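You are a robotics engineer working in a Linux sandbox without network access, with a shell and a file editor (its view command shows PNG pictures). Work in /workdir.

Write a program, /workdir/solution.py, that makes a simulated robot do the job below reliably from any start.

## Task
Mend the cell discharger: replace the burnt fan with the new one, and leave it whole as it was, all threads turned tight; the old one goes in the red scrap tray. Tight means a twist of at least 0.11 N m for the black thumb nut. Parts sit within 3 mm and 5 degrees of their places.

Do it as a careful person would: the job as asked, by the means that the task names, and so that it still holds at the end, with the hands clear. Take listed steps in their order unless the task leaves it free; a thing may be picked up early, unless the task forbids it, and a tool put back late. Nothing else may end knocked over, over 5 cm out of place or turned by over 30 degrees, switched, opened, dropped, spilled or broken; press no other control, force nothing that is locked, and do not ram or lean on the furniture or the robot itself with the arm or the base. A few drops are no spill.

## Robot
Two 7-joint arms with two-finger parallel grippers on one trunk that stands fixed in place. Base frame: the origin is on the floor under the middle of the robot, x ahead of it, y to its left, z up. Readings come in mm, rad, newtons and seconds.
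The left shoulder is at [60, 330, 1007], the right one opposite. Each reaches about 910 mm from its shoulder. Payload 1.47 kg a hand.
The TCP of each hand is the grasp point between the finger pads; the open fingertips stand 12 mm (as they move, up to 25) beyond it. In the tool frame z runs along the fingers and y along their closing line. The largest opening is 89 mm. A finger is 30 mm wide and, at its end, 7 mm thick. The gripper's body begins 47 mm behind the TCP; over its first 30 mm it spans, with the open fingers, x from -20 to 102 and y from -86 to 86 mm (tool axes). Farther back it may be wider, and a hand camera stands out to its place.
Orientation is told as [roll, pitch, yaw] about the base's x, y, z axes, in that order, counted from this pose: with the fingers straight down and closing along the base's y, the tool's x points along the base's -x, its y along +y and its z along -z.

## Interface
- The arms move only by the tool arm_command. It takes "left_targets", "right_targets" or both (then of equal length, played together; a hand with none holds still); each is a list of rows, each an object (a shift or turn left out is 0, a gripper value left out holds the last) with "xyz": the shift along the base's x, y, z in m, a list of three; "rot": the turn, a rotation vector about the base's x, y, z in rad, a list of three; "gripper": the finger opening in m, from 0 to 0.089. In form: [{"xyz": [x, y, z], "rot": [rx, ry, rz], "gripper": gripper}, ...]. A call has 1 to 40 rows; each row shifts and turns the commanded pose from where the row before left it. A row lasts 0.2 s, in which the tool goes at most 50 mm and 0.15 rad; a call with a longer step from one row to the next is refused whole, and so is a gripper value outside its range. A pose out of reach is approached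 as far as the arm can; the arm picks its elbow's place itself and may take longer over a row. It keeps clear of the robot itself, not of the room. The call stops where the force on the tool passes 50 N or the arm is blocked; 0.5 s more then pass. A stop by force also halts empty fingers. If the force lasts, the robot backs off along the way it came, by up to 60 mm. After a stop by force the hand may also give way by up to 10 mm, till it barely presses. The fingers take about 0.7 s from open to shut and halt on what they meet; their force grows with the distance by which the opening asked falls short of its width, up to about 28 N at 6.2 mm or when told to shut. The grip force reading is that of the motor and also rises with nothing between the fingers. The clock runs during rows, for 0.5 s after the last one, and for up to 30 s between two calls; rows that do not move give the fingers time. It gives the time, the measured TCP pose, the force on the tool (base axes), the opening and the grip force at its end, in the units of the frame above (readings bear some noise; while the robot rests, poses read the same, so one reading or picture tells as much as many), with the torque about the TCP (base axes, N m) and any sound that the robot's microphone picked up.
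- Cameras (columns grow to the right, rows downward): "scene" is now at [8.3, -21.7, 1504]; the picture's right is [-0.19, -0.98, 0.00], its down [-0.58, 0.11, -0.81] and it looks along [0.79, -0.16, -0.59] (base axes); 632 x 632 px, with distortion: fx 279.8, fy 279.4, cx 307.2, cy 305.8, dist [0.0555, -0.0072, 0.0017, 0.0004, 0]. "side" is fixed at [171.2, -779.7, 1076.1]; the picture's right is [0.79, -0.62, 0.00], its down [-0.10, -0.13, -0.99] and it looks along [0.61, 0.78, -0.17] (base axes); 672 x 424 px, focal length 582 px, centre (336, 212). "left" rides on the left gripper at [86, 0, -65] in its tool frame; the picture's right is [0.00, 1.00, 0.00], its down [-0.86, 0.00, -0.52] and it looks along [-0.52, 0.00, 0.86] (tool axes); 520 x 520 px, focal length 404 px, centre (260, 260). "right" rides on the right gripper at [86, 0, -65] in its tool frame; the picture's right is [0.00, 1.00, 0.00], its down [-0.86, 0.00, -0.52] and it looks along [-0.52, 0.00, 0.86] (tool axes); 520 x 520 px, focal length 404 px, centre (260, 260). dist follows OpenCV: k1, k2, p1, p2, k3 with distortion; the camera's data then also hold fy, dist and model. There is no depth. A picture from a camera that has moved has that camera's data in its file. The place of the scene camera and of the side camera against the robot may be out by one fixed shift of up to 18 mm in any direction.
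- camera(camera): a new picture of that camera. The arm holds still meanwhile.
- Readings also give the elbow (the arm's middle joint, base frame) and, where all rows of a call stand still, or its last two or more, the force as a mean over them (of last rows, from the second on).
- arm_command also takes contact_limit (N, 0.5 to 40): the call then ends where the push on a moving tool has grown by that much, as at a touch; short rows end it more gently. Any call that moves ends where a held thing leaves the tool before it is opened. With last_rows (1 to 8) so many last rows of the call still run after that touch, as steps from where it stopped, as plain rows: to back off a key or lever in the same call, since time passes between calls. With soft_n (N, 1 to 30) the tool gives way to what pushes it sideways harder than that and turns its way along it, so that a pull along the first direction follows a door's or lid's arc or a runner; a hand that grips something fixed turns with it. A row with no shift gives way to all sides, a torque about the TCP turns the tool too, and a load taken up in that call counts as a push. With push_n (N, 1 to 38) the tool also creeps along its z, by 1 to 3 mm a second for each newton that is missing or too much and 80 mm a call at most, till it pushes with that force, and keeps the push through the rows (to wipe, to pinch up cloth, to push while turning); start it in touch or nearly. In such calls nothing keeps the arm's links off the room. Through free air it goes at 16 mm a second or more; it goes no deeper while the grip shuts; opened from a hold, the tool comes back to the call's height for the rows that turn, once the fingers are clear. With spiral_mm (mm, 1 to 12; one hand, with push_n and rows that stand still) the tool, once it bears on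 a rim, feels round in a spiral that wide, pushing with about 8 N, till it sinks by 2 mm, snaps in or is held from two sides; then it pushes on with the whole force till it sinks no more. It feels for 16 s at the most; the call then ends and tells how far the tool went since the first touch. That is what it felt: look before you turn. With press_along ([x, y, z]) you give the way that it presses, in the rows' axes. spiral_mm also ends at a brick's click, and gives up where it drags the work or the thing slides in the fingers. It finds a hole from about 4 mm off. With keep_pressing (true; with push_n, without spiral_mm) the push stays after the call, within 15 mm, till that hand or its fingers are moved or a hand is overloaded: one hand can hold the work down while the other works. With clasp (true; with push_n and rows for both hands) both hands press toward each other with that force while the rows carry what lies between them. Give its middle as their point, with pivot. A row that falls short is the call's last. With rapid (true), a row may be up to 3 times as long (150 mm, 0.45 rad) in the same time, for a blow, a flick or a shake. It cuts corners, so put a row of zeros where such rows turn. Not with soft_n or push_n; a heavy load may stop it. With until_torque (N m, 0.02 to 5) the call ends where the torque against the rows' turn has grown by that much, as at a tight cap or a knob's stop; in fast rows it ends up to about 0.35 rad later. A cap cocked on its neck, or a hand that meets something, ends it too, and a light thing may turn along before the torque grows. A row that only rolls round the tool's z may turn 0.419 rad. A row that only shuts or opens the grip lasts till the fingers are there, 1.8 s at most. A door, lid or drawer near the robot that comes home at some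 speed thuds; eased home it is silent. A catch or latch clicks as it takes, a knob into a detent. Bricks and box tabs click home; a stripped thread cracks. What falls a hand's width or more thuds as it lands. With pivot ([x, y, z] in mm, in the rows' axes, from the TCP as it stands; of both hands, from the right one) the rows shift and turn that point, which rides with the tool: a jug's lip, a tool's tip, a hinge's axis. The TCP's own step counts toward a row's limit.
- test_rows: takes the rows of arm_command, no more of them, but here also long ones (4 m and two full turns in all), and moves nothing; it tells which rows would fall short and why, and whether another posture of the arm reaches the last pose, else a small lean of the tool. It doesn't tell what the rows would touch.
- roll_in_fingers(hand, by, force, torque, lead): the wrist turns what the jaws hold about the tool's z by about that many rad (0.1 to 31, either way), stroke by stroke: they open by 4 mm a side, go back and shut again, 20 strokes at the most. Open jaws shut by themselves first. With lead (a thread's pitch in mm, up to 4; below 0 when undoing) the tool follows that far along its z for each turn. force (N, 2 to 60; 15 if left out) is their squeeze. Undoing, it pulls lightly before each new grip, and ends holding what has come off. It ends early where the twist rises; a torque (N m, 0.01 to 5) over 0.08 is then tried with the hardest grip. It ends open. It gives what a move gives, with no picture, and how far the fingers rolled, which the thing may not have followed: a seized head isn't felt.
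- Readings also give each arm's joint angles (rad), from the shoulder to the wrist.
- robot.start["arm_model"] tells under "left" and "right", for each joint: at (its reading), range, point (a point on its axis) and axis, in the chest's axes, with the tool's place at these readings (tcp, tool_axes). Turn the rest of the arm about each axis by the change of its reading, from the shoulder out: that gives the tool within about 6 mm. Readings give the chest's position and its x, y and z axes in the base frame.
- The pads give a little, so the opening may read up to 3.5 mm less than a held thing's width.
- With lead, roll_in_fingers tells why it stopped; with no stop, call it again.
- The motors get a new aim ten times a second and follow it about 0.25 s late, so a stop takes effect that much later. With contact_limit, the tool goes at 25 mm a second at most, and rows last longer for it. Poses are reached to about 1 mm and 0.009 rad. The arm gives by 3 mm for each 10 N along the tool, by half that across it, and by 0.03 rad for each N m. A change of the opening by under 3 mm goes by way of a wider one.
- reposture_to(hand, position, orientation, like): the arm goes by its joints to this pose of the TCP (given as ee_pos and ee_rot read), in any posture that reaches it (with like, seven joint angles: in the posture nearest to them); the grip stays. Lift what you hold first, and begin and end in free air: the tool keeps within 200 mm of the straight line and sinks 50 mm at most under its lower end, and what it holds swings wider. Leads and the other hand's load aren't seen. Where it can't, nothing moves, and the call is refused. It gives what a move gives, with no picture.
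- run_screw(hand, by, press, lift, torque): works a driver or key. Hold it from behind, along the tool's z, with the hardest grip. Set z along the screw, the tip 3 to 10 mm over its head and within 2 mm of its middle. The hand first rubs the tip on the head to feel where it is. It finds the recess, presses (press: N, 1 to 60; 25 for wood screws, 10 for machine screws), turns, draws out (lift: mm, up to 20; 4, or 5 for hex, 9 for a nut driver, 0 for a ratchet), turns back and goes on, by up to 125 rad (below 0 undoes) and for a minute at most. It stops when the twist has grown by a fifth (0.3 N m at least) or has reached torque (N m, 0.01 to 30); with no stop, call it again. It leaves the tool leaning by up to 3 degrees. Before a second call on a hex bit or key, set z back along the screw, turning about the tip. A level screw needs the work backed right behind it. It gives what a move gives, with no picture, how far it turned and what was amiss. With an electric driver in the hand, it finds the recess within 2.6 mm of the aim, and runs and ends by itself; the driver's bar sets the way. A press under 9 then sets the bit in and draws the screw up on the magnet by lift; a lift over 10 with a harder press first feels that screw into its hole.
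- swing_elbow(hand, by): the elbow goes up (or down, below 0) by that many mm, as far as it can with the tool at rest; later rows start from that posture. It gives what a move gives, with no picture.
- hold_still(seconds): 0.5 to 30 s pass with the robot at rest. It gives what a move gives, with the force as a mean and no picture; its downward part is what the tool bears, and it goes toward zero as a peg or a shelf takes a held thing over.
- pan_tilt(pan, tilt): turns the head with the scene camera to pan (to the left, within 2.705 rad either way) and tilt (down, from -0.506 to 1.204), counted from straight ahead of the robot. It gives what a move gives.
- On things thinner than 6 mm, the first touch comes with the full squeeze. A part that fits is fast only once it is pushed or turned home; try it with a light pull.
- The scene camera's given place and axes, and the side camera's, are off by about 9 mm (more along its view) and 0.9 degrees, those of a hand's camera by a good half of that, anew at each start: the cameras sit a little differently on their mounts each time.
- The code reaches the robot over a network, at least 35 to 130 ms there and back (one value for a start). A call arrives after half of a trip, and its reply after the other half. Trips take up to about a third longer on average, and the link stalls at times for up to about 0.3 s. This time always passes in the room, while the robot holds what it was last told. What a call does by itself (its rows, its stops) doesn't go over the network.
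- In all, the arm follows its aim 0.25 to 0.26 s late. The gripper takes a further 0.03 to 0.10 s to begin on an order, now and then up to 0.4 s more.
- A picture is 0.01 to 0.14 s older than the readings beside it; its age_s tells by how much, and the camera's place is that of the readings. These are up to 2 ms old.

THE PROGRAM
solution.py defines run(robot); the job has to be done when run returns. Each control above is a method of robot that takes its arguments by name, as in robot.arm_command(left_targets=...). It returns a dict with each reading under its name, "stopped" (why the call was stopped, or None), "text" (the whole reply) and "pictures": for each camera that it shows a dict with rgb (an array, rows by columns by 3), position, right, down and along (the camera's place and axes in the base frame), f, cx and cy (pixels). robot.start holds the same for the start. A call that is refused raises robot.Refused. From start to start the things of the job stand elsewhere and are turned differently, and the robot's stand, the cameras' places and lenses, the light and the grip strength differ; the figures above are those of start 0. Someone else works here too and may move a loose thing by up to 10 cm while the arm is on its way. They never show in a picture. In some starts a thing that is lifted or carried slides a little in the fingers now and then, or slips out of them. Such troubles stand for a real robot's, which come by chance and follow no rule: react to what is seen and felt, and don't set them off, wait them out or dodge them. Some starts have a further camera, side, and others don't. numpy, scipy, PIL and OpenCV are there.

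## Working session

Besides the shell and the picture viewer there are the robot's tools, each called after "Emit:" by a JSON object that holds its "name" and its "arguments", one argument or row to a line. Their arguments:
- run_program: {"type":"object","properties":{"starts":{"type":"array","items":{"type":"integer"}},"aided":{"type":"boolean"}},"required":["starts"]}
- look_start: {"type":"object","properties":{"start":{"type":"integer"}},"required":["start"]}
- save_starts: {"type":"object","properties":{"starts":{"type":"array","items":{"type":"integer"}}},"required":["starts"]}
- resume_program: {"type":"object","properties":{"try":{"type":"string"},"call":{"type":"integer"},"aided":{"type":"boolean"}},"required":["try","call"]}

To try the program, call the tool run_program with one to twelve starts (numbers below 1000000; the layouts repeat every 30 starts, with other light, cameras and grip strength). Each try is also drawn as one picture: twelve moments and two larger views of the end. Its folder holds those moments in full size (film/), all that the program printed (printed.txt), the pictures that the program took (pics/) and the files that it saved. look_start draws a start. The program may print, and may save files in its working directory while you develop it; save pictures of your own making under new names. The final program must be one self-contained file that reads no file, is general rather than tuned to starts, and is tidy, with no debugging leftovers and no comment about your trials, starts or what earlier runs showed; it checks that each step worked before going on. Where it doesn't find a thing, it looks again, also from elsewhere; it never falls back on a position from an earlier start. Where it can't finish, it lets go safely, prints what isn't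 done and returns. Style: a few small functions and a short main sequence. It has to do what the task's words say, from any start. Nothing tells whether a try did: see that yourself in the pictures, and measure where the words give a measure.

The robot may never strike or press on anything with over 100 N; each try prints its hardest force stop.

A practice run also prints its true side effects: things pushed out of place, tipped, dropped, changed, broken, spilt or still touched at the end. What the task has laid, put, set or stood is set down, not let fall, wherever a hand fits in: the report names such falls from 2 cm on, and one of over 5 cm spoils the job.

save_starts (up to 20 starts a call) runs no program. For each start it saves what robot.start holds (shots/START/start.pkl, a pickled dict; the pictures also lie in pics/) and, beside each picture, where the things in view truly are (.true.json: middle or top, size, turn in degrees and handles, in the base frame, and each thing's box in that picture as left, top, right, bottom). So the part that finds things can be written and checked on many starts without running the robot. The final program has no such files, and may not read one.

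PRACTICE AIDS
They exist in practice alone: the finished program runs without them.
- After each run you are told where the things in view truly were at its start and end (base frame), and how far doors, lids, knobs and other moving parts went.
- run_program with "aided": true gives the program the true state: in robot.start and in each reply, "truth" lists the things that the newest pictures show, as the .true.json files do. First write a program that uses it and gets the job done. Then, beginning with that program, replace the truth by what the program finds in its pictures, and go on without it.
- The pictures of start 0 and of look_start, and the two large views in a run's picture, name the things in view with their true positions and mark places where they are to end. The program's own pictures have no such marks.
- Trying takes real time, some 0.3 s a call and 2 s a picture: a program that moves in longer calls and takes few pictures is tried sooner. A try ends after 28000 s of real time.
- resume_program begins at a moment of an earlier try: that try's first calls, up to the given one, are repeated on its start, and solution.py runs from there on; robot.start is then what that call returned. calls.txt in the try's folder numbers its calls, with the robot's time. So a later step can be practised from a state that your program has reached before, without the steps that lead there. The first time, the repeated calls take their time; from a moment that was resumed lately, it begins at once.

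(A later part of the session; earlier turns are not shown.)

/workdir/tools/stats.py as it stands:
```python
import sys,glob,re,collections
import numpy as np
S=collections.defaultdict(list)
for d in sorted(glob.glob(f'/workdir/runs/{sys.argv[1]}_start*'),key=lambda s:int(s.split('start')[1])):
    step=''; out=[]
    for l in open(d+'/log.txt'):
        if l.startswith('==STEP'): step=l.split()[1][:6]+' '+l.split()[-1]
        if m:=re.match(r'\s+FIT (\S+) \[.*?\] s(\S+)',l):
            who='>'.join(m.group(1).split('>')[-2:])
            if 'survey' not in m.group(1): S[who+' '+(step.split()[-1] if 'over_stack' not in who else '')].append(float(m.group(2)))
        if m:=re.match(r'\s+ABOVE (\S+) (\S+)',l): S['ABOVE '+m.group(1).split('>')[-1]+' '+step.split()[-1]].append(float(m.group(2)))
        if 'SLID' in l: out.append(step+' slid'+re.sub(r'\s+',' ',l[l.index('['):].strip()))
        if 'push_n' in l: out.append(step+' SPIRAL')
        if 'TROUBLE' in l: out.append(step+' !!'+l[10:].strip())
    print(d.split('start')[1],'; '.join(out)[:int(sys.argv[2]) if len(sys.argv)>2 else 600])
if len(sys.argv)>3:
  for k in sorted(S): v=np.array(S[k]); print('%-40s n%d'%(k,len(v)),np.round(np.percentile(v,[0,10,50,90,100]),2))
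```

Emit:
{"name": "run_program", "arguments": {
  "starts": [102,103,105,106,107,109,111,112,113,115,116,98]
}}

```text
start 102: the program ran to its end; ended at 1269 s after 407 calls; force stops 0; side effects: none; picture: runs/023_start102/film.png
truly, at the start (base frame, mm): cell discharger middle [712.0, -94.0, 798.0], turned -104.0 degrees; new fan middle [694.0, -298.0, 750.0], turned -95.0 degrees; dust filter middle [706.0, -118.0, 836.0], turned -104.0 degrees; fan guard middle [706.0, -118.0, 844.0], turned -104.0 degrees; black thumb nut middle [691.0, -94.0, 855.0], turned -104.0 degrees; black thumb nut middle [720.0, -142.0, 855.0], turned -104.0 degrees; burnt fan middle [706.0, -118.0, 822.0], turned -104.0 degrees; scrap top [758.0, 85.0, 744.0], turned -95.0 degrees; red scrap tray middle [758.0, 85.0, 754.0], turned -95.0 degrees
truly, at the end (base frame, mm): cell discharger middle [709.0, -96.0, 798.0], turned -102.0 degrees; new fan middle [705.0, -120.0, 822.0], turned -101.0 degrees; dust filter middle [705.0, -120.0, 836.0], turned -101.0 degrees; fan guard middle [705.0, -120.0, 844.0], turned -101.0 degrees; black thumb nut middle [689.0, -97.0, 855.0], turned 38.0 degrees; black thumb nut middle [720.0, -144.0, 855.0], turned 33.0 degrees; burnt fan middle [760.0, 85.0, 754.0], turned -60.0 degrees; scrap top [758.0, 85.0, 744.0], turned -95.0 degrees

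start 103: the program ran to its end; ended at 1623 s after 439 calls; force stops 1, the hardest at 50 N; side effects: none; picture: runs/023_start103/film.png
truly, at the start (base frame, mm): cell discharger middle [621.0, -113.0, 798.0], turned -68.0 degrees; new fan middle [631.0, -306.0, 750.0], turned 174.0 degrees; dust filter middle [630.0, -137.0, 836.0], turned -68.0 degrees; fan guard middle [630.0, -137.0, 844.0], turned -68.0 degrees; black thumb nut middle [604.0, -126.0, 855.0], turned -68.0 degrees; black thumb nut middle [656.0, -148.0, 855.0], turned -68.0 degrees; burnt fan middle [630.0, -137.0, 822.0], turned -68.0 degrees; scrap top [654.0, 99.0, 744.0], turned -97.0 degrees; red scrap tray middle [654.0, 99.0, 754.0], turned -97.0 degrees
truly, at the end (base frame, mm): cell discharger middle [606.0, -125.0, 798.0], turned -64.0 degrees; new fan middle [617.0, -148.0, 822.0], turned -65.0 degrees; dust filter middle [616.0, -148.0, 836.0], turned -65.0 degrees; fan guard middle [616.0, -148.0, 844.0], turned -65.0 degrees; black thumb nut middle [590.0, -139.0, 855.0], turned -104.0 degrees; black thumb nut middle [644.0, -157.0, 855.0], turned -124.0 degrees; burnt fan middle [658.0, 101.0, 754.0], turned -54.0 degrees; scrap top [654.0, 99.0, 744.0], turned -97.0 degrees; discharger leaflet middle [899.0, -317.0, 873.0], turned -90.0 degrees; red scrap tray middle [654.0, 99.0, 754.0], turned -97.0 degrees
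screw_on: the thumb nut is not as it was seen
screw_on: the nut is not screwed down tight

start 105: the program ran to its end; ended at 845 s after 295 calls; force stops 0; side effects: none; picture: runs/023_start105/film.png
truly, at the start (base frame, mm): cell discharger middle [708.0, -147.0, 798.0], turned -100.0 degrees; new fan middle [677.0, -352.0, 750.0], turned 129.0 degrees; dust filter middle [704.0, -172.0, 836.0], turned -100.0 degrees; fan guard middle [704.0, -172.0, 844.0], turned -100.0 degrees; black thumb nut middle [688.0, -149.0, 855.0], turned -100.0 degrees; black thumb nut middle [720.0, -195.0, 855.0], turned -100.0 degrees; burnt fan middle [704.0, -172.0, 822.0], turned -100.0 degrees; scrap top [687.0, 30.0, 744.0], turned -82.0 degrees
truly, at the end (base frame, mm): cell discharger middle [706.0, -149.0, 798.0], turned -100.0 degrees; new fan middle [702.0, -173.0, 822.0], turned -100.0 degrees; dust filter middle [701.0, -174.0, 836.0], turned -100.0 degrees; fan guard middle [702.0, -174.0, 844.0], turned -100.0 degrees; black thumb nut middle [604.0, -83.0, 747.0], turned 117.0 degrees; black thumb nut middle [625.0, -283.0, 747.0], turned -170.0 degrees; burnt fan middle [689.0, 30.0, 754.0], turned -60.0 degrees; scrap top [687.0, 30.0, 744.0], turned -82.0 degrees; red scrap tray middle [687.0, 30.0, 754.0], turned -82.0 degrees; discharger leaflet middle [949.0, -367.0, 873.0], turned -90.0 degrees; new carbon filter middle [931.0, -86.0, 745.0], turned 20.0 degrees
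put_on: the dust filter is not as it was seen
 = thing.contour(eye)
                                ~~~~~~~~~~~~~^^^^^
  File "solution.py", line 134, in contour
    corners = ConvexHull(flat).vertices
              ~~~~~~~~~~^^^^^^
  File "scipy/spatial/_qhull.pyx", line 2492, in scipy.spatial._qhull.ConvexHull.__init__
  File "scipy/spatial/_qhull.pyx", line 284, in scipy.spatial._qhull._Qhull.__init__
ValueError: Points cannot contain NaN

start 106: the program ran to its end; ended at 1181 s after 350 calls; force stops 0; side effects: none; picture: runs/023_start106/film.png
truly, at the start (base frame, mm): cell discharger middle [673.0, -104.0, 798.0], turned -96.0 degrees; new fan middle [711.0, -247.0, 750.0], turned -178.0 degrees; dust filter middle [670.0, -128.0, 836.0], turned -96.0 degrees; fan guard middle [670.0, -128.0, 844.0], turned -96.0 degrees; black thumb nut middle [653.0, -106.0, 855.0], turned -96.0 degrees; black thumb nut middle [688.0, -151.0, 855.0], turned -96.0 degrees; burnt fan middle [670.0, -128.0, 822.0], turned -96.0 degrees; scrap top [686.0, 91.0, 744.0], turned -97.0 degrees
truly, at the end (base frame, mm): cell discharger middle [674.0, -106.0, 798.0], turned -98.0 degrees; new fan middle [671.0, -131.0, 822.0], turned -98.0 degrees; dust filter middle [671.0, -131.0, 836.0], turned -98.0 degrees; fan guard middle [671.0, -132.0, 844.0], turned -98.0 degrees; black thumb nut middle [653.0, -109.0, 855.0], turned -42.0 degrees; black thumb nut middle [688.0, -153.0, 855.0], turned 52.0 degrees; burnt fan middle [689.0, 93.0, 754.0], turned -56.0 degrees; scrap top [686.0, 91.0, 744.0], turned -97.0 degrees; discharger leaflet middle [899.0, -317.0, 873.0], turned -90.0 degrees; red scrap tray middle [686.0, 91.0, 754.0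], turned -97.0 degrees
put_on: the dust filter is not as it was seen

start 107: the program ran to its end; ended at 1280 s after 398 calls; force stops 0; side effects: none; picture: runs/023_start107/film.png
truly, at the start (base frame, mm): cell discharger middle [633.0, -17.0, 798.0], turned -95.0 degrees; new fan middle [671.0, -176.0, 750.0], turned 109.0 degrees; dust filter middle [631.0, -42.0, 836.0], turned -95.0 degrees; fan guard middle [631.0, -42.0, 844.0], turned -95.0 degrees; black thumb nut middle [613.0, -20.0, 855.0], turned -95.0 degrees; black thumb nut middle [649.0, -64.0, 855.0], turned -95.0 degrees; burnt fan middle [631.0, -42.0, 822.0], turned -95.0 degrees; scrap top [659.0, 175.0, 744.0], turned -82.0 degrees; red scrap tray middle [659.0, 175.0, 754.0], turned -82.0 degrees
truly, at the end (base frame, mm): cell discharger middle [628.0, -15.0, 798.0], turned -92.0 degrees; new fan middle [628.0, -40.0, 822.0], turned -92.0 degrees; dust filter middle [628.0, -40.0, 836.0], turned -92.0 degrees; fan guard middle [627.0, -40.0, 844.0], turned -92.0 degrees; black thumb nut middle [608.0, -20.0, 855.0], turned 45.0 degrees; black thumb nut middle [646.0, -61.0, 855.0], turned -29.0 degrees; burnt fan middle [661.0, 177.0, 754.0], turned -50.0 degrees; scrap top [659.0, 175.0, 744.0], turned -82.0 degrees; discharger leaflet middle [899.0, -267.0, 873.0], turned -90.0 degrees
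put_on: the new fan is not as it was seen

start 109: the program ran to its end; ended at 1432 s after 464 calls; force stops 0; side effects: none; picture: runs/023_start109/film.png
truly, at the start (base frame, mm): cell discharger middle [648.0, -128.0, 798.0], turned -85.0 degrees; new fan middle [684.0, -365.0, 750.0], turned 69.0 degrees; dust filter middle [650.0, -153.0, 836.0], turned -85.0 degrees; fan guard middle [650.0, -153.0, 844.0], turned -85.0 degrees; black thumb nut middle [629.0, -135.0, 855.0], turned -85.0 degrees; black thumb nut middle [672.0, -171.0, 855.0], turned -85.0 degrees; burnt fan middle [650.0, -153.0, 822.0], turned -85.0 degrees; scrap top [670.0, 35.0, 744.0], turned -93.0 degrees
truly, at the end (base frame, mm): cell discharger middle [649.0, -130.0, 798.0], turned -87.0 degrees; new fan middle [650.0, -156.0, 822.0], turned -87.0 degrees; dust filter middle [650.0, -155.0, 836.0], turned -87.0 degrees; fan guard middle [650.0, -155.0, 844.0], turned -87.0 degrees; black thumb nut middle [629.0, -136.0, 855.0], turned 7.0 degrees; black thumb nut middle [671.0, -174.0, 855.0], turned -136.0 degrees; burnt fan middle [673.0, 35.0, 754.0], turned -59.0 degrees; scrap top [670.0, 35.0, 744.0], turned -93.0 degrees; discharger leaflet middle [899.0, -367.0, 873.0], turned -90.0 degrees; red scrap tray middle [670.0, 35.0, 754.0], turned -93.0 degrees; new carbon filter middle [881.0, -86.0, 745.0], turned 20.0 degrees
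put_on: the new fan is not as it was seen
put_on: the new fan left the fingers
put_on: the new fan left the fingers
put_on: the dust filter left the fingers

start 111: the program ran to its end; ended at 1032 s after 334 calls; force stops 0; side effects: none; picture: runs/023_start111/film.png
truly, at the start (base frame, mm): cell discharger middle [682.0, -91.0, 798.0], turned -108.0 degrees; new fan middle [718.0, -275.0, 750.0], turned 13.0 degrees; dust filter middle [675.0, -114.0, 836.0], turned -108.0 degrees; fan guard middle [675.0, -114.0, 844.0], turned -108.0 degrees; black thumb nut middle [662.0, -89.0, 855.0], turned -108.0 degrees; black thumb nut middle [688.0, -140.0, 855.0], turned -108.0 degrees; burnt fan middle [675.0, -114.0, 822.0], turned -108.0 degrees; scrap top [677.0, 112.0, 744.0], turned -110.0 degrees
truly, at the end (base frame, mm): cell discharger middle [680.0, -91.0, 798.0], turned -106.0 degrees; new fan middle [673.0, -116.0, 822.0], turned -106.0 degrees; dust filter middle [673.0, -116.0, 836.0], turned -106.0 degrees; fan guard middle [673.0, -115.0, 844.0], turned -106.0 degrees; black thumb nut middle [607.0, -171.0, 752.0], turned 46.0 degrees; black thumb nut middle [687.0, -140.0, 855.0], turned 43.0 degrees; burnt fan middle [679.0, 114.0, 754.0], turned -54.0 degrees; scrap top [677.0, 112.0, 744.0], turned -110.0 degrees; discharger leaflet middle [894.0, -322.0, 873.0], turned -89.0 degrees; new carbon filter middle [881.0, -36.0, 745.0], turned 20.0 degrees; red scrap tray middle [677.0, 112.0, 754.0], turned -110.0 degrees
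, line 275, in refit
    plain = [fit(view, thing, guess, slack, 3) for guess in guesses]
             ~~~^^^^^^^^^^^^^^^^^^^^^^^^^^^^^^
  File "solution.py", line 260, in fit
    change, slack = np.zeros(6), slack * [1, 1, 1, 1, 1, thing.turns > 0 or not upright(guess)]
                                                         ^^^^^^^^^^^
AttributeError: 'NoneType' object has no attribute 'turns'

start 112: the program ran to its end; ended at 1221 s after 372 calls; force stops 0; side effects: none; picture: runs/023_start112/film.png
truly, at the start (base frame, mm): cell discharger middle [673.0, -114.0, 798.0], turned -56.0 degrees; new fan middle [677.0, -319.0, 750.0], turned 126.0 degrees; dust filter middle [688.0, -135.0, 836.0], turned -56.0 degrees; fan guard middle [688.0, -135.0, 844.0], turned -56.0 degrees; black thumb nut middle [660.0, -129.0, 855.0], turned -56.0 degrees; black thumb nut middle [715.0, -140.0, 855.0], turned -56.0 degrees; burnt fan middle [688.0, -135.0, 822.0], turned -56.0 degrees; scrap top [689.0, 114.0, 744.0], turned -94.0 degrees; red scrap tray middle [689.0, 114.0, 754.0], turned -94.0 degrees
truly, at the end (base frame, mm): cell discharger middle [674.0, -117.0, 798.0], turned -57.0 degrees; new fan middle [688.0, -138.0, 822.0], turned -57.0 degrees; dust filter middle [687.0, -138.0, 836.0], turned -57.0 degrees; fan guard middle [688.0, -138.0, 844.0], turned -57.0 degrees; black thumb nut middle [660.0, -132.0, 855.0], turned -117.0 degrees; black thumb nut middle [716.0, -144.0, 855.0], turned -89.0 degrees; burnt fan middle [692.0, 115.0, 754.0], turned -55.0 degrees; scrap top [689.0, 114.0, 744.0], turned -94.0 degrees; discharger leaflet middle [889.0, -272.0, 873.0], turned -90.0 degrees

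start 113: the program ran to its end; ended at 1268 s after 378 calls; force stops 0; side effects: none; picture: runs/023_start113/film.png
truly, at the start (base frame, mm): cell discharger middle [681.0, -144.0, 798.0], turned -66.0 degrees; new fan middle [689.0, -335.0, 750.0], turned -129.0 degrees; dust filter middle [691.0, -167.0, 836.0], turned -66.0 degrees; fan guard middle [691.0, -167.0, 844.0], turned -66.0 degrees; black thumb nut middle [665.0, -157.0, 855.0], turned -66.0 degrees; black thumb nut middle [718.0, -177.0, 855.0], turned -66.0 degrees; burnt fan middle [691.0, -167.0, 822.0], turned -66.0 degrees; scrap top [672.0, 63.0, 744.0], turned -112.0 degrees; red scrap tray middle [672.0, 63.0, 754.0], turned -112.0 degrees
truly, at the end (base frame, mm): cell discharger middle [680.0, -146.0, 798.0], turned -66.0 degrees; new fan middle [691.0, -168.0, 822.0], turned -66.0 degrees; dust filter middle [691.0, -169.0, 836.0], turned -66.0 degrees; fan guard middle [691.0, -169.0, 844.0], turned -66.0 degrees; black thumb nut middle [664.0, -159.0, 855.0], turned -105.0 degrees; black thumb nut middle [717.0, -179.0, 855.0], turned -110.0 degrees; burnt fan middle [675.0, 66.0, 754.0], turned -57.0 degrees; scrap top [672.0, 63.0, 744.0], turned -112.0 degrees; red scrap tray middle [672.0, 63.0, 754.0], turned -112.0 degrees; discharger leaflet middle [949.0, -367.0, 873.0], turned -90.0 degrees
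screw_on: the thumb nut is not as it was seen

start 115: the program ran to its end; ended at 756 s after 272 calls; force stops 0; side effects: none; picture: runs/023_start115/film.png
truly, at the start (base frame, mm): cell discharger middle [660.0, -145.0, 798.0], turned -101.0 degrees; new fan middle [663.0, -366.0, 750.0], turned -118.0 degrees; dust filter middle [656.0, -170.0, 836.0], turned -101.0 degrees; fan guard middle [656.0, -170.0, 844.0], turned -101.0 degrees; black thumb nut middle [640.0, -146.0, 855.0], turned -101.0 degrees; black thumb nut middle [671.0, -193.0, 855.0], turned -101.0 degrees; burnt fan middle [656.0, -170.0, 822.0], turned -101.0 degrees; scrap top [676.0, 91.0, 744.0], turned -102.0 degrees
truly, at the end (base frame, mm): cell discharger middle [660.0, -145.0, 798.0], turned -101.0 degrees; new fan middle [656.0, -170.0, 822.0], turned -101.0 degrees; dust filter middle [655.0, -170.0, 836.0], turned -101.0 degrees; fan guard middle [655.0, -170.0, 844.0], turned -101.0 degrees; black thumb nut middle [566.0, -270.0, 747.0], turned -14.0 degrees; black thumb nut middle [627.0, -289.0, 747.0], turned 8.0 degrees; burnt fan middle [679.0, 92.0, 754.0], turned -55.0 degrees; scrap top [676.0, 91.0, 744.0], turned -102.0 degrees; discharger leaflet middle [899.0, -317.0, 873.0], turned -90.0 degrees; new carbon filter middle [881.0, -36.0, 745.0], turned 20.0 degrees; red scrap tray middle [676.0, 91.0, 754.0], turned -102.0 degrees
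 = thing.contour(eye)
                                ~~~~~~~~~~~~~^^^^^
  File "solution.py", line 134, in contour
    corners = ConvexHull(flat).vertices
              ~~~~~~~~~~^^^^^^
  File "scipy/spatial/_qhull.pyx", line 2492, in scipy.spatial._qhull.ConvexHull.__init__
  File "scipy/spatial/_qhull.pyx", line 284, in scipy.spatial._qhull._Qhull.__init__
ValueError: Points cannot contain NaN

start 116: the program ran to its end; ended at 1246 s after 382 calls; force stops 0; side effects: none; picture: runs/023_start116/film.png
truly, at the start (base frame, mm): cell discharger middle [689.0, -107.0, 798.0], turned -68.0 degrees; new fan middle [564.0, -203.0, 750.0], turned 3.0 degrees; dust filter middle [699.0, -131.0, 836.0], turned -68.0 degrees; fan guard middle [699.0, -131.0, 844.0], turned -68.0 degrees; black thumb nut middle [673.0, -119.0, 855.0], turned -68.0 degrees; black thumb nut middle [725.0, -142.0, 855.0], turned -68.0 degrees; burnt fan middle [699.0, -131.0, 822.0], turned -68.0 degrees; scrap top [605.0, 94.0, 744.0], turned -103.0 degrees; red scrap tray middle [605.0, 94.0, 754.0], turned -103.0 degrees
truly, at the end (base frame, mm): cell discharger middle [688.0, -108.0, 798.0], turned -69.0 degrees; new fan middle [698.0, -132.0, 822.0], turned -69.0 degrees; dust filter middle [698.0, -131.0, 836.0], turned -69.0 degrees; fan guard middle [697.0, -131.0, 844.0], turned -69.0 degrees; black thumb nut middle [671.0, -120.0, 855.0], turned -123.0 degrees; black thumb nut middle [723.0, -143.0, 855.0], turned -127.0 degrees; burnt fan middle [607.0, 96.0, 754.0], turned -52.0 degrees; scrap top [605.0, 94.0, 744.0], turned -103.0 degrees; discharger leaflet middle [899.0, -317.0, 873.0], turned -90.0 degrees; red scrap tray middle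 [605.0, 94.0, 754.0], turned -103.0 degrees
put_on: the fan guard left the fingers
put_on: the fan guard left the fingers

start 98: the program ran to its end; ended at 1214 s after 354 calls; force stops 0; side effects: none; picture: runs/023_start98/film.png
truly, at the start (base frame, mm): cell discharger middle [694.0, -87.0, 798.0], turned -106.0 degrees; new fan middle [566.0, -83.0, 750.0], turned 122.0 degrees; dust filter middle [687.0, -111.0, 836.0], turned -106.0 degrees; fan guard middle [687.0, -111.0, 844.0], turned -106.0 degrees; black thumb nut middle [674.0, -86.0, 855.0], turned -106.0 degrees; black thumb nut middle [701.0, -136.0, 855.0], turned -106.0 degrees; burnt fan middle [687.0, -111.0, 822.0], turned -106.0 degrees; scrap top [659.0, 105.0, 744.0], turned -72.0 degrees; red scrap tray middle [659.0, 105.0, 754.0], turned -72.0 degrees
truly, at the end (base frame, mm): cell discharger middle [692.0, -89.0, 798.0], turned -106.0 degrees; new fan middle [685.0, -113.0, 822.0], turned -105.0 degrees; dust filter middle [685.0, -113.0, 836.0], turned -106.0 degrees; fan guard middle [685.0, -113.0, 844.0], turned -106.0 degrees; black thumb nut middle [671.0, -88.0, 855.0], turned 41.0 degrees; black thumb nut middle [698.0, -138.0, 855.0], turned 31.0 degrees; burnt fan middle [662.0, 106.0, 754.0], turned -54.0 degrees; scrap top [659.0, 105.0, 744.0], turned -72.0 degrees; discharger leaflet middle [899.0, -317.0, 873.0], turned -90.0 degrees; red scrap tray middle [659.0, 105.0, 754.0], turned -72.0 degrees
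```

```bash
cd /workdir; cat tools/lg.sh; tail -32 runs/023_start105/log.txt | cut -c1-200 | grep -v '^ *\^\|^ *~' | head -30; echo ------; tail -60 runs/023_start111/log.txt | grep -v '^ *\^\|^ *~' | cut -c1-260
```

```text
#!/bin/bash
# lg.sh run from_regex count
sed -n "/$2/,\$p" /workdir/runs/$1/log.txt | sed 's/F \[[^]]*\] //; s/ j [-0-9. ]* t / t /' | grep -v -E "travel>move|settle>move|settle PIC" | head -${3:-30} | cut -c1-${4:-170}
  File "solution.py", line 1023, in persist
    r = _persist0(b, step, *a)
  File "solution.py", line 964, in persist
    step(bench, *parts)
  File "solution.py", line 946, in screw_on
    take(bench, nut)
  File "solution.py", line 852, in take
    pick_up(bench, part)
  File "solution.py", line 833, in pick_up
    hand, stacked, grip = bench.hand, bench.on_stack(part), hover(bench, part)
  File "solution.py", line 810, in hover
    frame = refit(view, part, [before], LYING, [stand] + part.fallen(stand))
  File "solution.py", line 277, in refit
    odd += [fit(view, thing, other, ROLLING, 3) for other in others]
  File "solution.py", line 266, in fit
    traced = trace(view, thing, moved(change), reach)
  File "solution.py", line 231, in trace
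    points, normals, tangents = thing.contour(eye)
  File "solution.py", line 134, in contour
    corners = ConvexHull(flat).vertices
  File "scipy/spatial/_qhull.pyx", line 2492, in scipy.spatial._qhull.ConvexHull.__init__
  File "scipy/spatial/_qhull.pyx", line 284, in scipy.spatial._qhull._Qhull.__init__
ValueError: Points cannot contain NaN

------
#317 find>search>look_down_on>look_from PIC113 [ 506.02 -245.56  917.33]
   FIT take>pick_up>find>search [ 609.21 -225.96  749.77  169.2    90.      0.  ] s0.71 [0.69, 0.65, 0.63]
   FIT take>pick_up>find>search [ 609.21 -225.96  749.77  169.2    90.      0.  ] s0.71 [0.69, 0.65, 0.63]
   FIT take>pick_up>find>search [ 609.21 -225.96  749.77  169.2    90.      0.  ] s0.71 [0.69, 0.65, 0.63]
#318 go>travel>rise>move [505.5, -245.0, 950.9] [-0.007, 0.546, -2.96] F [0.5, -0.3, -0.3] o 87.3 j -0.0 -0.0 0.0 t 1000.2
#319 hover>go>travel>swing [609.8, -225.7, 949.5] [0.004, 0.798, -2.953] F [0.1, 0.2, 0.3] o 87.3 j -0.1 1.1 -1.0 t 1002.4
#320 hover>go>travel>move [607.7, -226.6, 900.8] [-0.002, 0.796, -2.953] F [-1.1, 0.2, 0.7] o 34.3 j 0.6 0.5 -0.5 t 1004.7
#321 go>travel>approach>move contact_limit=10 [610.1, -226.4, 791.9] [-0.002, 0.796, -2.953] F [-0.1, 0.9, 0.5] o 34.3 j 0.5 0.4 -0.5 t 1010.1
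#322 screw_on>take>pick_up>hover PIC114 [ 610.49 -226.78  792.01]
   FIT take>pick_up>hover>refit [ 609.39 -226.03  749.77  166.53   90.      0.  ] s0.48 [0.41, 0.39, 0.37]
#323 take>pick_up>close_in>settle PIC115 [ 610.4  -226.69  792.11]
#324 close_in>settle>approach>move contact_limit=10 [609.4, -226.0, 787.9] [0.002, 0.805, -2.906] F [-0.3, 0.3, 0.4] o 34.3 j 0.6 0.3 -0.5 t 1013.2
#325 take>pick_up>close_in>settle PIC116 [ 609.46 -226.21  788.  ]
#326 take>pick_up>close_in>move contact_limit=4 [609.7, -225.5, 770.8] [0.002, 0.805, -2.906] F [-0.4, 0.2, -0.8] o 34.3 j 0.5 0.3 -0.5 t 1015.8
#327 take>pick_up>close_in>settle PIC117 [ 609.65 -225.86  770.7 ]
#328 screw_on>take>pick_up>shut_on [609.7, -225.5, 770.8] [0.002, 0.805, -2.906] F [-0.1, -0.1, 1.1] o 19.6 j 0.5 0.3 -0.5 t 1017.1
#329 screw_on>take>pick_up PIC118 [ 609.64 -225.86  770.7 ]
   FIT screw_on>take>pick_up [ 609.24 -226.44  749.77  164.9    90.      0.  ] s0.42 []
#330 screw_on>take>pick_up>move [609.7, -225.6, 779.9] [0.002, 0.805, -2.906] F [-0.5, 1.0, -0.7] o 19.6 j 0.5 0.3 -0.5 t 1019.1
!!TROUBLE the thumb nut left the fingers
#331 go>travel>rise>move [609.9, -225.5, 950.1] [0.003, 0.805, -2.904] F [0.6, 0.3, 0.6] o 0.0 j 1.0 0.2 -0.3 t 1022.3 heard: thud stopped in row 11 (right hand): the held thing left the tool; the commanded pose is now the measured one
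#332 set_down>go>travel>move [615.2, -237.6, 900.0] [0.0, -0.1, 1.656] F [-0.1, -0.7, 0.2] o 0.0 j 0.4 -0.1 1.7 t 1026.9
#333 go>travel>approach>move contact_limit=10 [615.5, -238.0, 798.9] [0.0, -0.1, 1.656] F [-0.1, 0.4, 0.2] o 0.0 j 0.4 -0.1 1.7 t 1032.1
#334 screw_on>take>park>set_down PIC119 [ 615.38 -238.66  798.94]
Traceback (most recent call last):
  File "solution.py", line 1046, in run
    try: (_nutdrop if DEV == 'nutdrop' else _run0)(robot)
  File "solution.py", line 986, in run
    while steps and persist(bench, *steps[0]):
  File "solution.py", line 1023, in persist
    r = _persist0(b, step, *a)
  File "solution.py", line 964, in persist
    step(bench, *parts)
  File "solution.py", line 946, in screw_on
    take(bench, nut)
  File "solution.py", line 856, in take
    park(bench, part)
  File "solution.py", line 885, in park
    return set_down(bench, part, stand)
  File "solution.py", line 865, in set_down
    early = 10 * len(bench.taken) + (0 if hand.check_hold(hand.look()) else 6)
  File "solution.py", line 1014, in _check
    old = s.hold; r = _check0(s, view)
  File "solution.py", line 542, in check_hold
    frame = refit(view, self.held, [raised(expected, z) for z in (0, -4, -8)], SINKING)
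  File "solution.py", line 275, in refit
    plain = [fit(view, thing, guess, slack, 3) for guess in guesses]
  File "solution.py", line 260, in fit
    change, slack = np.zeros(6), slack * [1, 1, 1, 1, 1, thing.turns > 0 or not upright(guess)]
AttributeError: 'NoneType' object has no attribute 'turns'
```

```bash
cd /workdir; python tools/stats.py 023 700; grep -n "TROUBLE\|STEP" runs/023_start103/log.txt
```

```text
98 take_o nut slid[ 0. -0.01 -2.56 -0. 0. 0. ]; take_o nut slid[-0. 0. -1.95 -0. 0. -0. ]; put_on fan SPIRAL; put_on guard SPIRAL
102 take_o nut slid[ 0. 0. -1.75 0. 0. 0. ]; take_o filter slid[-0. 0.03 -3.2 -0. 0. -0. ]; put_on fan SPIRAL; put_on filter SPIRAL; put_on guard SPIRAL; screw_ nut SPIRAL; screw_ nut slid[-0. -0. 0.78 0. 0. -0. ]
103 put_on fan SPIRAL; put_on filter SPIRAL; put_on guard SPIRAL; screw_ nut SPIRAL; screw_ nut slid[-0.02 0.02 1.34 0. 0. -0. ]; screw_ nut !!the thumb nut is not as it was seen; screw_ nut slid[12.95 0.22 3.82 -2.74 -4.72 0.12]; screw_ nut SPIRAL; screw_ nut !!the nut is not screwed down tight; screw_ nut SPIRAL; screw_ nut slid[ 0. 0.02 1.42 -0. 0. -0. ]
105 take_o nut slid[-0. -0. -1. 0. 0. -0.]; take_o nut slid[-0. 0. -0.58 0. 0. 0. ]; put_on fan SPIRAL; put_on filter !!the dust filter is not as it was seen; put_on filter SPIRAL
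106 take_o nut slid[-0. -0. 0.52 -0. 0. -0. ]; put_on filter !!the dust filter is not as it was seen; screw_ nut SPIRAL; screw_ nut slid[-0. -0.01 0.65 0. 0. 0. ]
107 take_o nut slid[ 0. -0. 1.24 -0. 0. 0. ]; take_o nut slid[ 0. -0. -0.73 -0. 0. -0. ]; put_on fan !!the new fan is not as it was seen; screw_ nut SPIRAL; screw_ nut SPIRAL
109 take_o nut slid[-0.68 0.2 -2.38 0.08 2.84 0.01]; put_on fan !!the new fan is not as it was seen; put_on fan !!the new fan left the fingers; put_on fan !!the new fan left the fingers; put_on filter !!the dust filter left the fingers; screw_ nut SPIRAL; screw_ nut SPIRAL; screw_ nut slid[-0.01 -0. 1.13 -0. 0. 0. ]
111 take_o nut slid[ 0. 0.01 2.26 -0. 0. 0. ]; scrap fan slid[-0.36 0.02 -3.3 0.16 -3.47 -0.17]; put_on guard SPIRAL; screw_ nut !!the thumb nut left the fingers
112 put_on fan SPIRAL; put_on filter SPIRAL
113 take_o nut slid[-0. -0. 0.6 0. 0. 0. ]; put_on filter SPIRAL; screw_ nut !!the thumb nut is not as it was seen
115 take_o nut slid[ 0. -0. -1.15 -0. 0. 0. ]; scrap fan slid[-0.31 0.07 -2.46 0.02 -2.15 -0.25]; put_on fan SPIRAL
116 take_o nut slid[ 0. 0. 0.51 -0. 0. -0. ]; put_on guard !!the fan guard left the fingers; put_on guard !!the fan guard left the fingers; put_on guard slid[-0. 0. -3.08 0. 0. -0. ]; screw_ nut SPIRAL
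1:==STEP survey
40:==STEP take_off thumb nut
74:==STEP take_off thumb nut
106:==STEP take_off fan guard
137:==STEP take_off dust filter
167:==STEP scrap burnt fan
213:==STEP put_on new fan
271:==STEP put_on dust filter
327:==STEP put_on fan guard
382:==STEP screw_on thumb nut
442:==STEP screw_on thumb nut
452:!!TROUBLE the thumb nut is not as it was seen
535:!!TROUBLE the nut is not screwed down tight
606:==STEP rest
```

```bash
cd /workdir; sed -n 442,545p runs/023_start103/log.txt | sed 's/ j [-0-9. ]* t / t /' | cut -c1-250
```

```text
==STEP screw_on thumb nut
#319 look_from>go>travel>move [452.2, -275.5, 919.3] [0.01, 0.537, -2.995] F [0.5, 0.0, 0.0] o 87.6 t 1042.2
#320 find>search>look_down_on>look_from PIC114 [ 452.88 -275.85  919.45]
   FIT take>pick_up>find>search [ 560.79 -258.19  754.25    0.      0.     21.81] s0.82 [0.63, 0.63, 0.61]
   FIT take>pick_up>find>search [ 560.79 -258.19  754.25    0.      0.     21.81] s0.82 [0.63, 0.63, 0.61]
   FIT take>pick_up>find>search [ 560.79 -258.19  754.25    0.      0.     21.81] s0.82 [0.63, 0.63, 0.61]
#321 hover>go>travel>move [560.9, -255.4, 899.4] [0.0, 0.002, -2.789] F [0.7, 0.5, -0.3] o 34.6 t 1051.4
#322 go>travel>approach>move contact_limit=10 [559.6, -257.7, 791.8] [0.0, 0.002, -2.789] F [0.1, -0.1, -0.5] o 34.6 t 1056.8
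#323 screw_on>take>pick_up>hover PIC115 [ 559.96 -258.22  791.7 ]
   FIT take>pick_up>hover>refit [ 560.44 -257.73  754.25    0.      0.     19.97] s0.00 [-0.15, -0.15, -0.15]
!!TROUBLE the thumb nut is not as it was seen
#324 rest>rise>move [557.7, -258.2, 900.0] [0.0, 0.002, -2.789] F [-0.3, -0.2, -0.5] o 34.6 t 1059.4
#325 rest>go>travel>move [561.2, -249.8, 1000.3] [-0.004, 0.003, 3.14] F [-0.4, -0.7, -0.3] o 34.6 t 1061.0
#326 rest>home>swing [559.9, -250.4, 1000.1] [-0.004, 0.003, 3.142] F [0.3, 0.8, 0.6] o 34.6 t 1061.9
#327 look_from>go>travel>move [452.9, -274.4, 918.4] [0.005, 0.536, -2.998] F [0.3, -0.5, 0.3] o 88.0 t 1063.9
#328 find>search>look_down_on>look_from PIC116 [ 453.2  -274.76  918.09]
   FIT take>pick_up>find>search [ 564.43 -354.67  754.25    0.      0.     19.97] s0.85 [0.48, 0.42, 0.4]
   FIT take>pick_up>find>search [ 564.43 -354.67  754.25    0.      0.     19.97] s0.85 [0.48, 0.42, 0.4]
   FIT take>pick_up>find>search [ 564.43 -354.67  754.25    0.      0.     19.97] s0.85 [0.48, 0.42, 0.4]
#329 hover>go>travel>move [563.3, -355.7, 902.5] [0.0, 0.002, -2.796] F [0.0, -0.6, 0.2] o 33.9 t 1075.9
#330 go>travel>approach>move contact_limit=10 [563.7, -354.6, 789.5] [0.0, 0.002, -2.796] F [-0.4, 0.3, -0.5] o 33.9 t 1081.5
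#331 screw_on>take>pick_up>hover PIC117 [ 564.04 -354.53  789.58]
   FIT take>pick_up>hover>refit [ 564.89 -354.17  754.25    0.      0.     19.97] s0.91 [0.76, 0.72, 0.38]
#332 take>pick_up>close_in>settle PIC118 [ 564.03 -354.53  789.59]
#333 close_in>settle>approach>move contact_limit=10 [563.5, -354.5, 785.1] [0.0, 0.002, -2.796] F [0.0, -0.1, -0.1] o 33.9 t 1084.3
#334 take>pick_up>close_in>settle PIC119 [ 564.04 -354.73  784.78]
#335 take>pick_up>close_in>move contact_limit=4 [565.8, -353.5, 768.3] [0.0, 0.002, -2.796] F [0.3, 0.0, -0.5] o 33.9 t 1086.7
#336 take>pick_up>close_in>settle PIC120 [ 566.13 -353.85  768.01]
#337 close_in>settle>approach>move contact_limit=10 [564.6, -354.4, 768.1] [0.0, 0.002, -2.796] F [0.4, -0.4, 0.0] o 33.9 t 1088.0
#338 take>pick_up>close_in>settle PIC121 [ 565.03 -354.64  768.2 ]
#339 screw_on>take>pick_up>shut_on [564.6, -354.4, 768.1] [0.0, 0.002, -2.796] F [-0.4, 0.1, 0.3] o 19.8 t 1089.0
#340 screw_on>take>pick_up PIC122 [ 565.03 -354.64  768.1 ]
   FIT screw_on>take>pick_up [ 564.81 -354.64  754.25    0.      0.     19.97] s0.72 []
#341 screw_on>take>pick_up>move [564.0, -352.8, 777.9] [0.0, 0.002, -2.796] F [-0.6, 0.4, -0.4] o 19.8 t 1091.1
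#342 go>travel>rise>move [563.6, -355.8, 900.7] [0.0, 0.002, -2.796] F [-0.9, -1.2, -0.9] o 19.8 t 1093.4
#343 look_from>go>travel>move [625.4, -140.7, 899.9] [0.0, 0.002, -2.796] F [0.0, -0.2, -0.5] o 19.8 t 1096.8
#344 go>travel>approach>move contact_limit=10 [626.3, -141.8, 887.1] [0.0, 0.002, -2.796] F [-1.3, 0.3, 0.5] o 19.8 t 1098.4
#345 screw_on>slip_on>over_stack>look_from PIC123 [ 626.78 -141.95  886.94]
   FIT screw_on>slip_on>over_stack [599.82 -71.52 787.25   0.     0.    19.95] s1.00 []
   DEVICE [ 625.67 -142.08  848.25    0.      0.     20.  ]
   FIT screw_on>slip_on>check_hold>refit [ 626.57 -141.95  873.16   -0.03   -0.04   19.97] s0.66 [0.59, 0.22, 0.22]
#346 screw_on>slip_on>move [600.4, -129.9, 886.8] [0.0, 0.002, -2.796] F [0.0, -0.7, 0.4] o 19.8 t 1100.2
#347 screw_on>slip_on>settle PIC124 [ 600.63 -129.76  886.51]
#348 slip_on>settle>approach>move contact_limit=10 [600.5, -130.0, 886.7] [0.0, 0.002, -2.796] F [-0.3, 0.2, 0.0] o 19.8 t 1101.5
#349 screw_on>slip_on>settle PIC125 [ 600.73 -129.86  886.51]
#350 slip_on>settle>approach>move contact_limit=10 [600.3, -130.7, 886.6] [0.0, 0.002, -2.796] F [0.4, 0.0, -0.8] o 19.8 t 1102.8
#351 screw_on>slip_on>settle PIC126 [ 600.64 -130.96  886.5 ]
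#352 slip_on>settle>approach>move contact_limit=10 [599.2, -129.5, 887.7] [0.0, 0.002, -2.794] F [-0.7, -0.1, 0.5] o 19.8 t 1104.0
#353 screw_on>slip_on>settle PIC127 [ 599.65 -129.76  887.78]
#354 slip_on>settle>approach>move contact_limit=10 [599.0, -130.4, 887.8] [0.0, 0.002, -2.796] F [0.7, -0.3, -0.1] o 19.8 t 1105.3
#355 screw_on>slip_on>settle PIC128 [ 599.32 -130.92  887.6 ]
#356 slip_on>settle>approach>move contact_limit=10 [599.2, -129.4, 887.6] [0.0, 0.002, -2.796] F [0.6, 0.5, 0.2] o 19.8 t 1106.5
#357 screw_on>slip_on>move contact_limit=3 [601.9, -127.6, 885.5] [0.0, 0.007, -2.794] F [1.6, 0.5, -0.2] o 20.2 t 1108.2 stops so far: 1, the hardest at 50 N stopped in row 5 (right hand): the force on the tool passed its limit at 50 N (the readings
#358 screw_on>slip_on>is_down PIC129 [ 600.8  -129.07  882.26]
   FIT slip_on>is_down>check_hold>refit [ 612.69 -124.44  872.23   -2.67   -4.75   20.03] s0.59 [0.59, 0.37, 0.14]
   SLID thumb nut [12.95  0.22  3.82 -2.74 -4.72  0.12]
   ABOVE screw_on>slip_on>is_down 7.9
#359 screw_on>slip_on push_n=8 [600.3, -127.6, 873.1] [0.002, 0.004, -2.805] F [-3.2, -0.6, 7.3] o 19.8 t 1126.4 the right tool went since the first touch: [-1.4, 0.7, -0.3] stops so far: 1, the hardest at 50 N
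#360 screw_on>slip_on>is_down PIC130 [ 600.62 -127.86  873.22]
   FIT slip_on>is_down>check_hold>refit [ 612.59 -123.38  863.27   -2.69   -4.84   19.26] s0.79 [0.63, 0.16, 0.15]
   ABOVE screw_on>slip_on>is_down -4.5
#361 screw_on>slip_on>open [600.6, -127.0, 871.4] [0.001, 0.007, -2.812] F [1.0, 0.7, 2.0] o 32.2 t 1127.7 stops so far: 1, the hardest at 50 N
#362 screw_on>settle PIC131 [ 600.84 -127.44  871.3 ]
#363 screw_on>settle>approach>move contact_limit=10 [609.1, -122.7, 875.8] [-0.003, 0.007, -2.785] F [-0.5, -0.2, -1.1] o 31.7 t 1129.8 stops so far: 1, the hardest at 50 N
#364 screw_on>settle PIC132 [ 609.48 -122.67  875.7 ]
#365 screw_on>settle>approach>move contact_limit=10 [611.1, -123.1, 880.2] [-0.003, 0.009, -2.793] F [-0.6, 0.3, 0.4] o 31.7 t 1131.2 stops so far: 1, the hardest at 50 N
#366 screw_on>settle PIC133 [ 611.66 -123.32  880.09]
#367 screw_on>settle>approach>move contact_limit=10 [612.3, -123.4, 880.0] [-0.003, 0.009, -2.801] F [-0.2, -0.1, 0.9] o 31.7 t 1132.5 stops so far: 1, the hardest at 50 N
#368 screw_on>settle PIC134 [ 612.71 -123.32  880.1 ]
#369 screw_on>tighten>roll by=31 torque=0.15 [611.6, -123.6, 881.0] [-0.014, -0.01, 0.324] F [-0.4, 0.9, -0.4] o 30.8 t 1194.7 stops so far: 1, the hardest at 50 N fingers rolled: 18.85
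#370 screw_on>tighten>roll by=31 torque=0.15 [611.4, -124.1, 881.8] [-0.019, -0.005, 0.308] F [-0.3, -1.0, 1.0] o 30.8 t 1263.0 stops so far: 1, the hardest at 50 N fingers rolled: 18.85
#371 screw_on>tighten>roll by=31 torque=0.15 [610.6, -123.9, 883.0] [-0.021, 0.007, 0.651] F [0.4, -0.2, 0.5] o 30.3 t 1332.1 stops so far: 1, the hardest at 50 N fingers rolled: 18.5
#372 screw_on>tighten>roll by=31 torque=0.15 [610.2, -119.8, 887.6] [0.015, -0.003, -2.496] F [-0.3, -0.4, -0.2] o 0.0 t 1369.7 stops so far: 1, the hardest at 50 N fingers rolled: 6.283 stopped: the grip shut on nothing
#373 screw_on>tighten>roll by=31 torque=0.15 [610.2, -119.8, 887.6] [0.015, -0.003, -2.496] F [0.2, -0.3, -0.7] o 0.0 t 1371.8 stops so far: 1, the hardest at 50 N fingers rolled: 0.0 stopped: the jaws are shut, and hold nothing
#374 screw_on>tighten>roll by=31 torque=0.15 [610.2, -119.8, 887.6] [0.015, -0.003, -2.496] F [-0.1, 0.0, 1.1] o 0.0 t 1373.8 stops so far: 1, the hardest at 50 N fingers rolled: 0.0 stopped: the jaws are shut, and hold nothing
#375 screw_on>move [609.3, -121.1, 912.0] [0.015, -0.003, -2.496] F [0.3, -0.1, -0.2] o 0.0 t 1375.6 stops so far: 1, the hardest at 50 N
#376 rest>go>travel>move [559.2, -249.3, 1000.2] [-0.002, -0.004, 3.141] F [-0.5, 0.3, 0.0] o 0.0 t 1377.6 stops so far: 1, the hardest at 50 N
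#377 screw_on>rest>home>swing [560.5, -250.2, 1000.2] [-0.002, -0.003, -3.142] F [-0.1, -0.3, 0.8] o 0.0 t 1378.4 stops so far: 1, the hardest at 50 N
#378 look_from>go>travel>move [623.7, -140.3, 902.0] [0.0, 0.004, -2.792] F [0.1, -0.1, -0.7] o 88.0 t 1380.4 stops so far: 1, the hardest at 50 N
#379 go>travel>approach>move contact_limit=10 [626.9, -142.6, 884.4] [-0.002, 0.004, -2.792] F [-0.7, -0.3, 0.3] o 88.0 t 1382.2 stops so far: 1, the hardest at 50 N
#380 screw_on>seated>over_stack>look_from PIC135 [ 627.6  -142.71  884.46]
   FIT screw_on>seated>over_stack [594.57 -75.38 787.25   0.     0.    25.5 ] s0.62 []
#381 look_from>go>travel>move [501.4, -121.4, 919.1] [0.0, 0.538, -2.7] F [-0.1, -0.3, 0.5] o 88.0 t 1384.3 stops so far: 1, the hardest at 50 N
#382 over_stack>search>look_down_on>look_from PIC136 [ 502.13 -121.57  918.96]
   FIT screw_on>seated>over_stack>search [585.79 -80.29 787.25   0.     0.    25.95] s1.00 [0.23, 0.23, 0.05]
   FIT screw_on>seated>over_stack>search [585.79 -80.29 787.25   0.     0.    25.95] s1.00 [0.23, 0.23, 0.05]
   FIT screw_on>seated>over_stack>search [585.79 -80.29 787.25   0.     0.    25.95] s1.00 [0.23, 0.23, 0.05]
#383 look_from>go>travel>move [619.4, -148.3, 900.5] [0.002, 0.0, -2.681] F [0.0, 0.3, 0.1] o 88.0 t 1386.9 stops so far: 1, the hardest at 50 N
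#384 go>travel>approach>move contact_limit=10 [617.1, -146.3, 885.5] [0.002, 0.0, -2.69] F [-0.8, -0.4, -0.7] o 88.0 t 1388.5 stops so far: 1, the hardest at 50 N
#385 screw_on>seated>over_stack>look_from PIC137 [ 617.47 -146.62  885.35]
   FIT screw_on>seated>over_stack [585.8  -80.06 787.25   0.     0.    25.96] s1.00 []
   DEVICE [ 618.89 -147.53  848.25    0.      0.     26.  ]
   FIT screw_on>seated [ 590.86 -138.72  862.25    0.      0.     26.  ] s0.18 []
!!TROUBLE the nut is not screwed down tight
#386 rest>go>travel>move [559.2, -247.1, 999.1] [-0.003, 0.002, -3.14] F [-0.6, -0.6, 0.1] o 88.0 t 1390.6 stops so far: 1, the hardest at 50 N
#387 rest>home>swing [560.1, -250.8, 999.8] [-0.005, 0.0, -3.14] F [-1.0, 0.0, 0.3] o 88.0 t 1391.4 stops so far: 1, the hardest at 50 N
#388 look_from>go>travel>move [619.4, -147.7, 904.4] [0.005, 0.002, -2.686] F [-0.2, 0.8, 0.4] o 88.0 t 1393.2 stops so far: 1, the hardest at 50 N
#389 go>travel>approach>move contact_limit=10 [619.2, -147.6, 883.4] [0.005, 0.0, -2.688] F [0.2, 0.1, 0.9] o 88.0 t 1394.9 stops so far: 1, the hardest at 50 N
#390 find>seated>over_stack>look_from PIC138 [ 619.58 -147.89  883.32]
   FIT pick_up>find>seated>over_stack [585.68 -79.76 787.25   0.     0.    26.01] s1.00 []
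   DEVICE [ 618.84 -147.2   848.25    0.      0.     26.06]
   FIT take>pick_up>find>seated [ 590.64 -139.    862.25    0.      0.     26.06] s0.16 []
#391 look_from>go>travel>move [499.4, -168.2, 916.8] [-0.002, 0.541, -2.787] F [0.2, 0.1, 0.7] o 88.0 t 1397.1 stops so far: 1, the hardest at 50 N
#392 find>search>look_down_on>look_from PIC139 [ 499.69 -168.6   916.59]
```

```bash
cd /workdir; cat tools/t.py; cat tools/mont.py; sed -n 490,500p runs/023_start103/log.txt | grep "#357" | cut -c150-900; ls runs/023_start103/pics | sed -n 250,262p
```

```text
import json,glob,pickle,time,sys,os
for f in sorted(glob.glob('/workdir/src/[a-c]_*.py')): exec(open(f).read())
np.set_printoptions(precision=2,suppress=True,linewidth=200)
def pic(f):
    j=json.load(open(f[:-4]+'.json')); j['rgb']=cv2.imread(f)[...,::-1]; return j
def show(T): return np.r_[T[:3,3],Rot.from_matrix(T[:3,:3]).as_euler('xyz',degrees=True)]
K=Things(); nuts,guard,screen,burnt,fan=K.nuts,K.guard,K.filter,K.burnt,K.fan
def draw(v,part,T,sc=2):
    im=cv2.resize(v.rgb[...,::-1].astype('uint8'),None,fx=sc,fy=sc,interpolation=cv2.INTER_CUBIC)
    p,q,a,w=trace(v,part,T,.8)
    for u,k in zip(v.pixels(T,p),w): cv2.circle(im,tuple(int(x) for x in (u+.5)*sc),1,(0,255,0) if k>.3 else (0,0,255),-1)
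    return im
def nth(run,k): return sorted(glob.glob(f'/workdir/runs/{run}/pics/*_right.png'))[k]
def state(run): return pickle.load(open(f'/workdir/runs/{run}/state.pkl','rb'))
import sys
from PIL import Image,ImageDraw
out=sys.argv[1]; cols=int(sys.argv[2]); size=int(sys.argv[3]); fs=sys.argv[4:]
ims=[Image.open(f).convert('RGB') for f in fs]
h=max(int(size*i.height/i.width) for i in ims)
rows=(len(ims)+cols-1)//cols
M=Image.new('RGB',(cols*size,rows*h))
for k,(i,f) in enumerate(zip(ims,fs)):
    j=i.resize((size,int(size*i.height/i.width)),Image.LANCZOS)
    ImageDraw.Draw(j).text((3,3),f[-40:],fill=(0,255,0))
    M.paste(j,((k%cols)*size,(k//cols)*h))
M.save(out)
r: 1, the hardest at 50 N stopped in row 5 (right hand): the force on the tool passed its limit at 50 N (the readings are from after the stop); the commanded pose is now the measured one
369_right.png
371_right.json
371_right.png
376_right.json
376_right.png
378_right.json
378_right.png
380_right.json
380_right.png
382_right.json
382_right.png
384_right.json
384_right.png
```

```bash
cd /workdir; P=runs/023_start103/pics; ls $P | grep png | sed -n '124,136p' | tr '\n' ' '; python tools/mont.py v/a.png 3 520 $P/345_right.png $P/355_right.png $P/358_right.png $P/360_right.png $P/368_right.png $P/380_right.png; sed -n 353,361p runs/023_start103/calls.txt | cut -c1-400
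```

```text
367_right.png 369_right.png 371_right.png 376_right.png 378_right.png 380_right.png 382_right.png 384_right.png 386_right.png 390_right.png 392_right.png 394_right.png 396_right.png 353 1104.1 s camera
354 1105.3 s arm_command
355 1105.3 s camera
356 1106.5 s arm_command
357 1108.2 s arm_command
358 1108.2 s camera
359 1126.4 s arm_command
360 1126.4 s camera
361 1127.7 s arm_commandTraceback (most recent call last):
  File "/workdir/tools/mont.py", line 4, in <module>
    ims=[Image.open(f).convert('RGB') for f in fs]
         ~~~~~~~~~~^^^
    fp = builtins.open(filename, "rb")
FileNotFoundError: [Errno 2] No such file or directory: 'runs/023_start103/pics/345_right.png'
```

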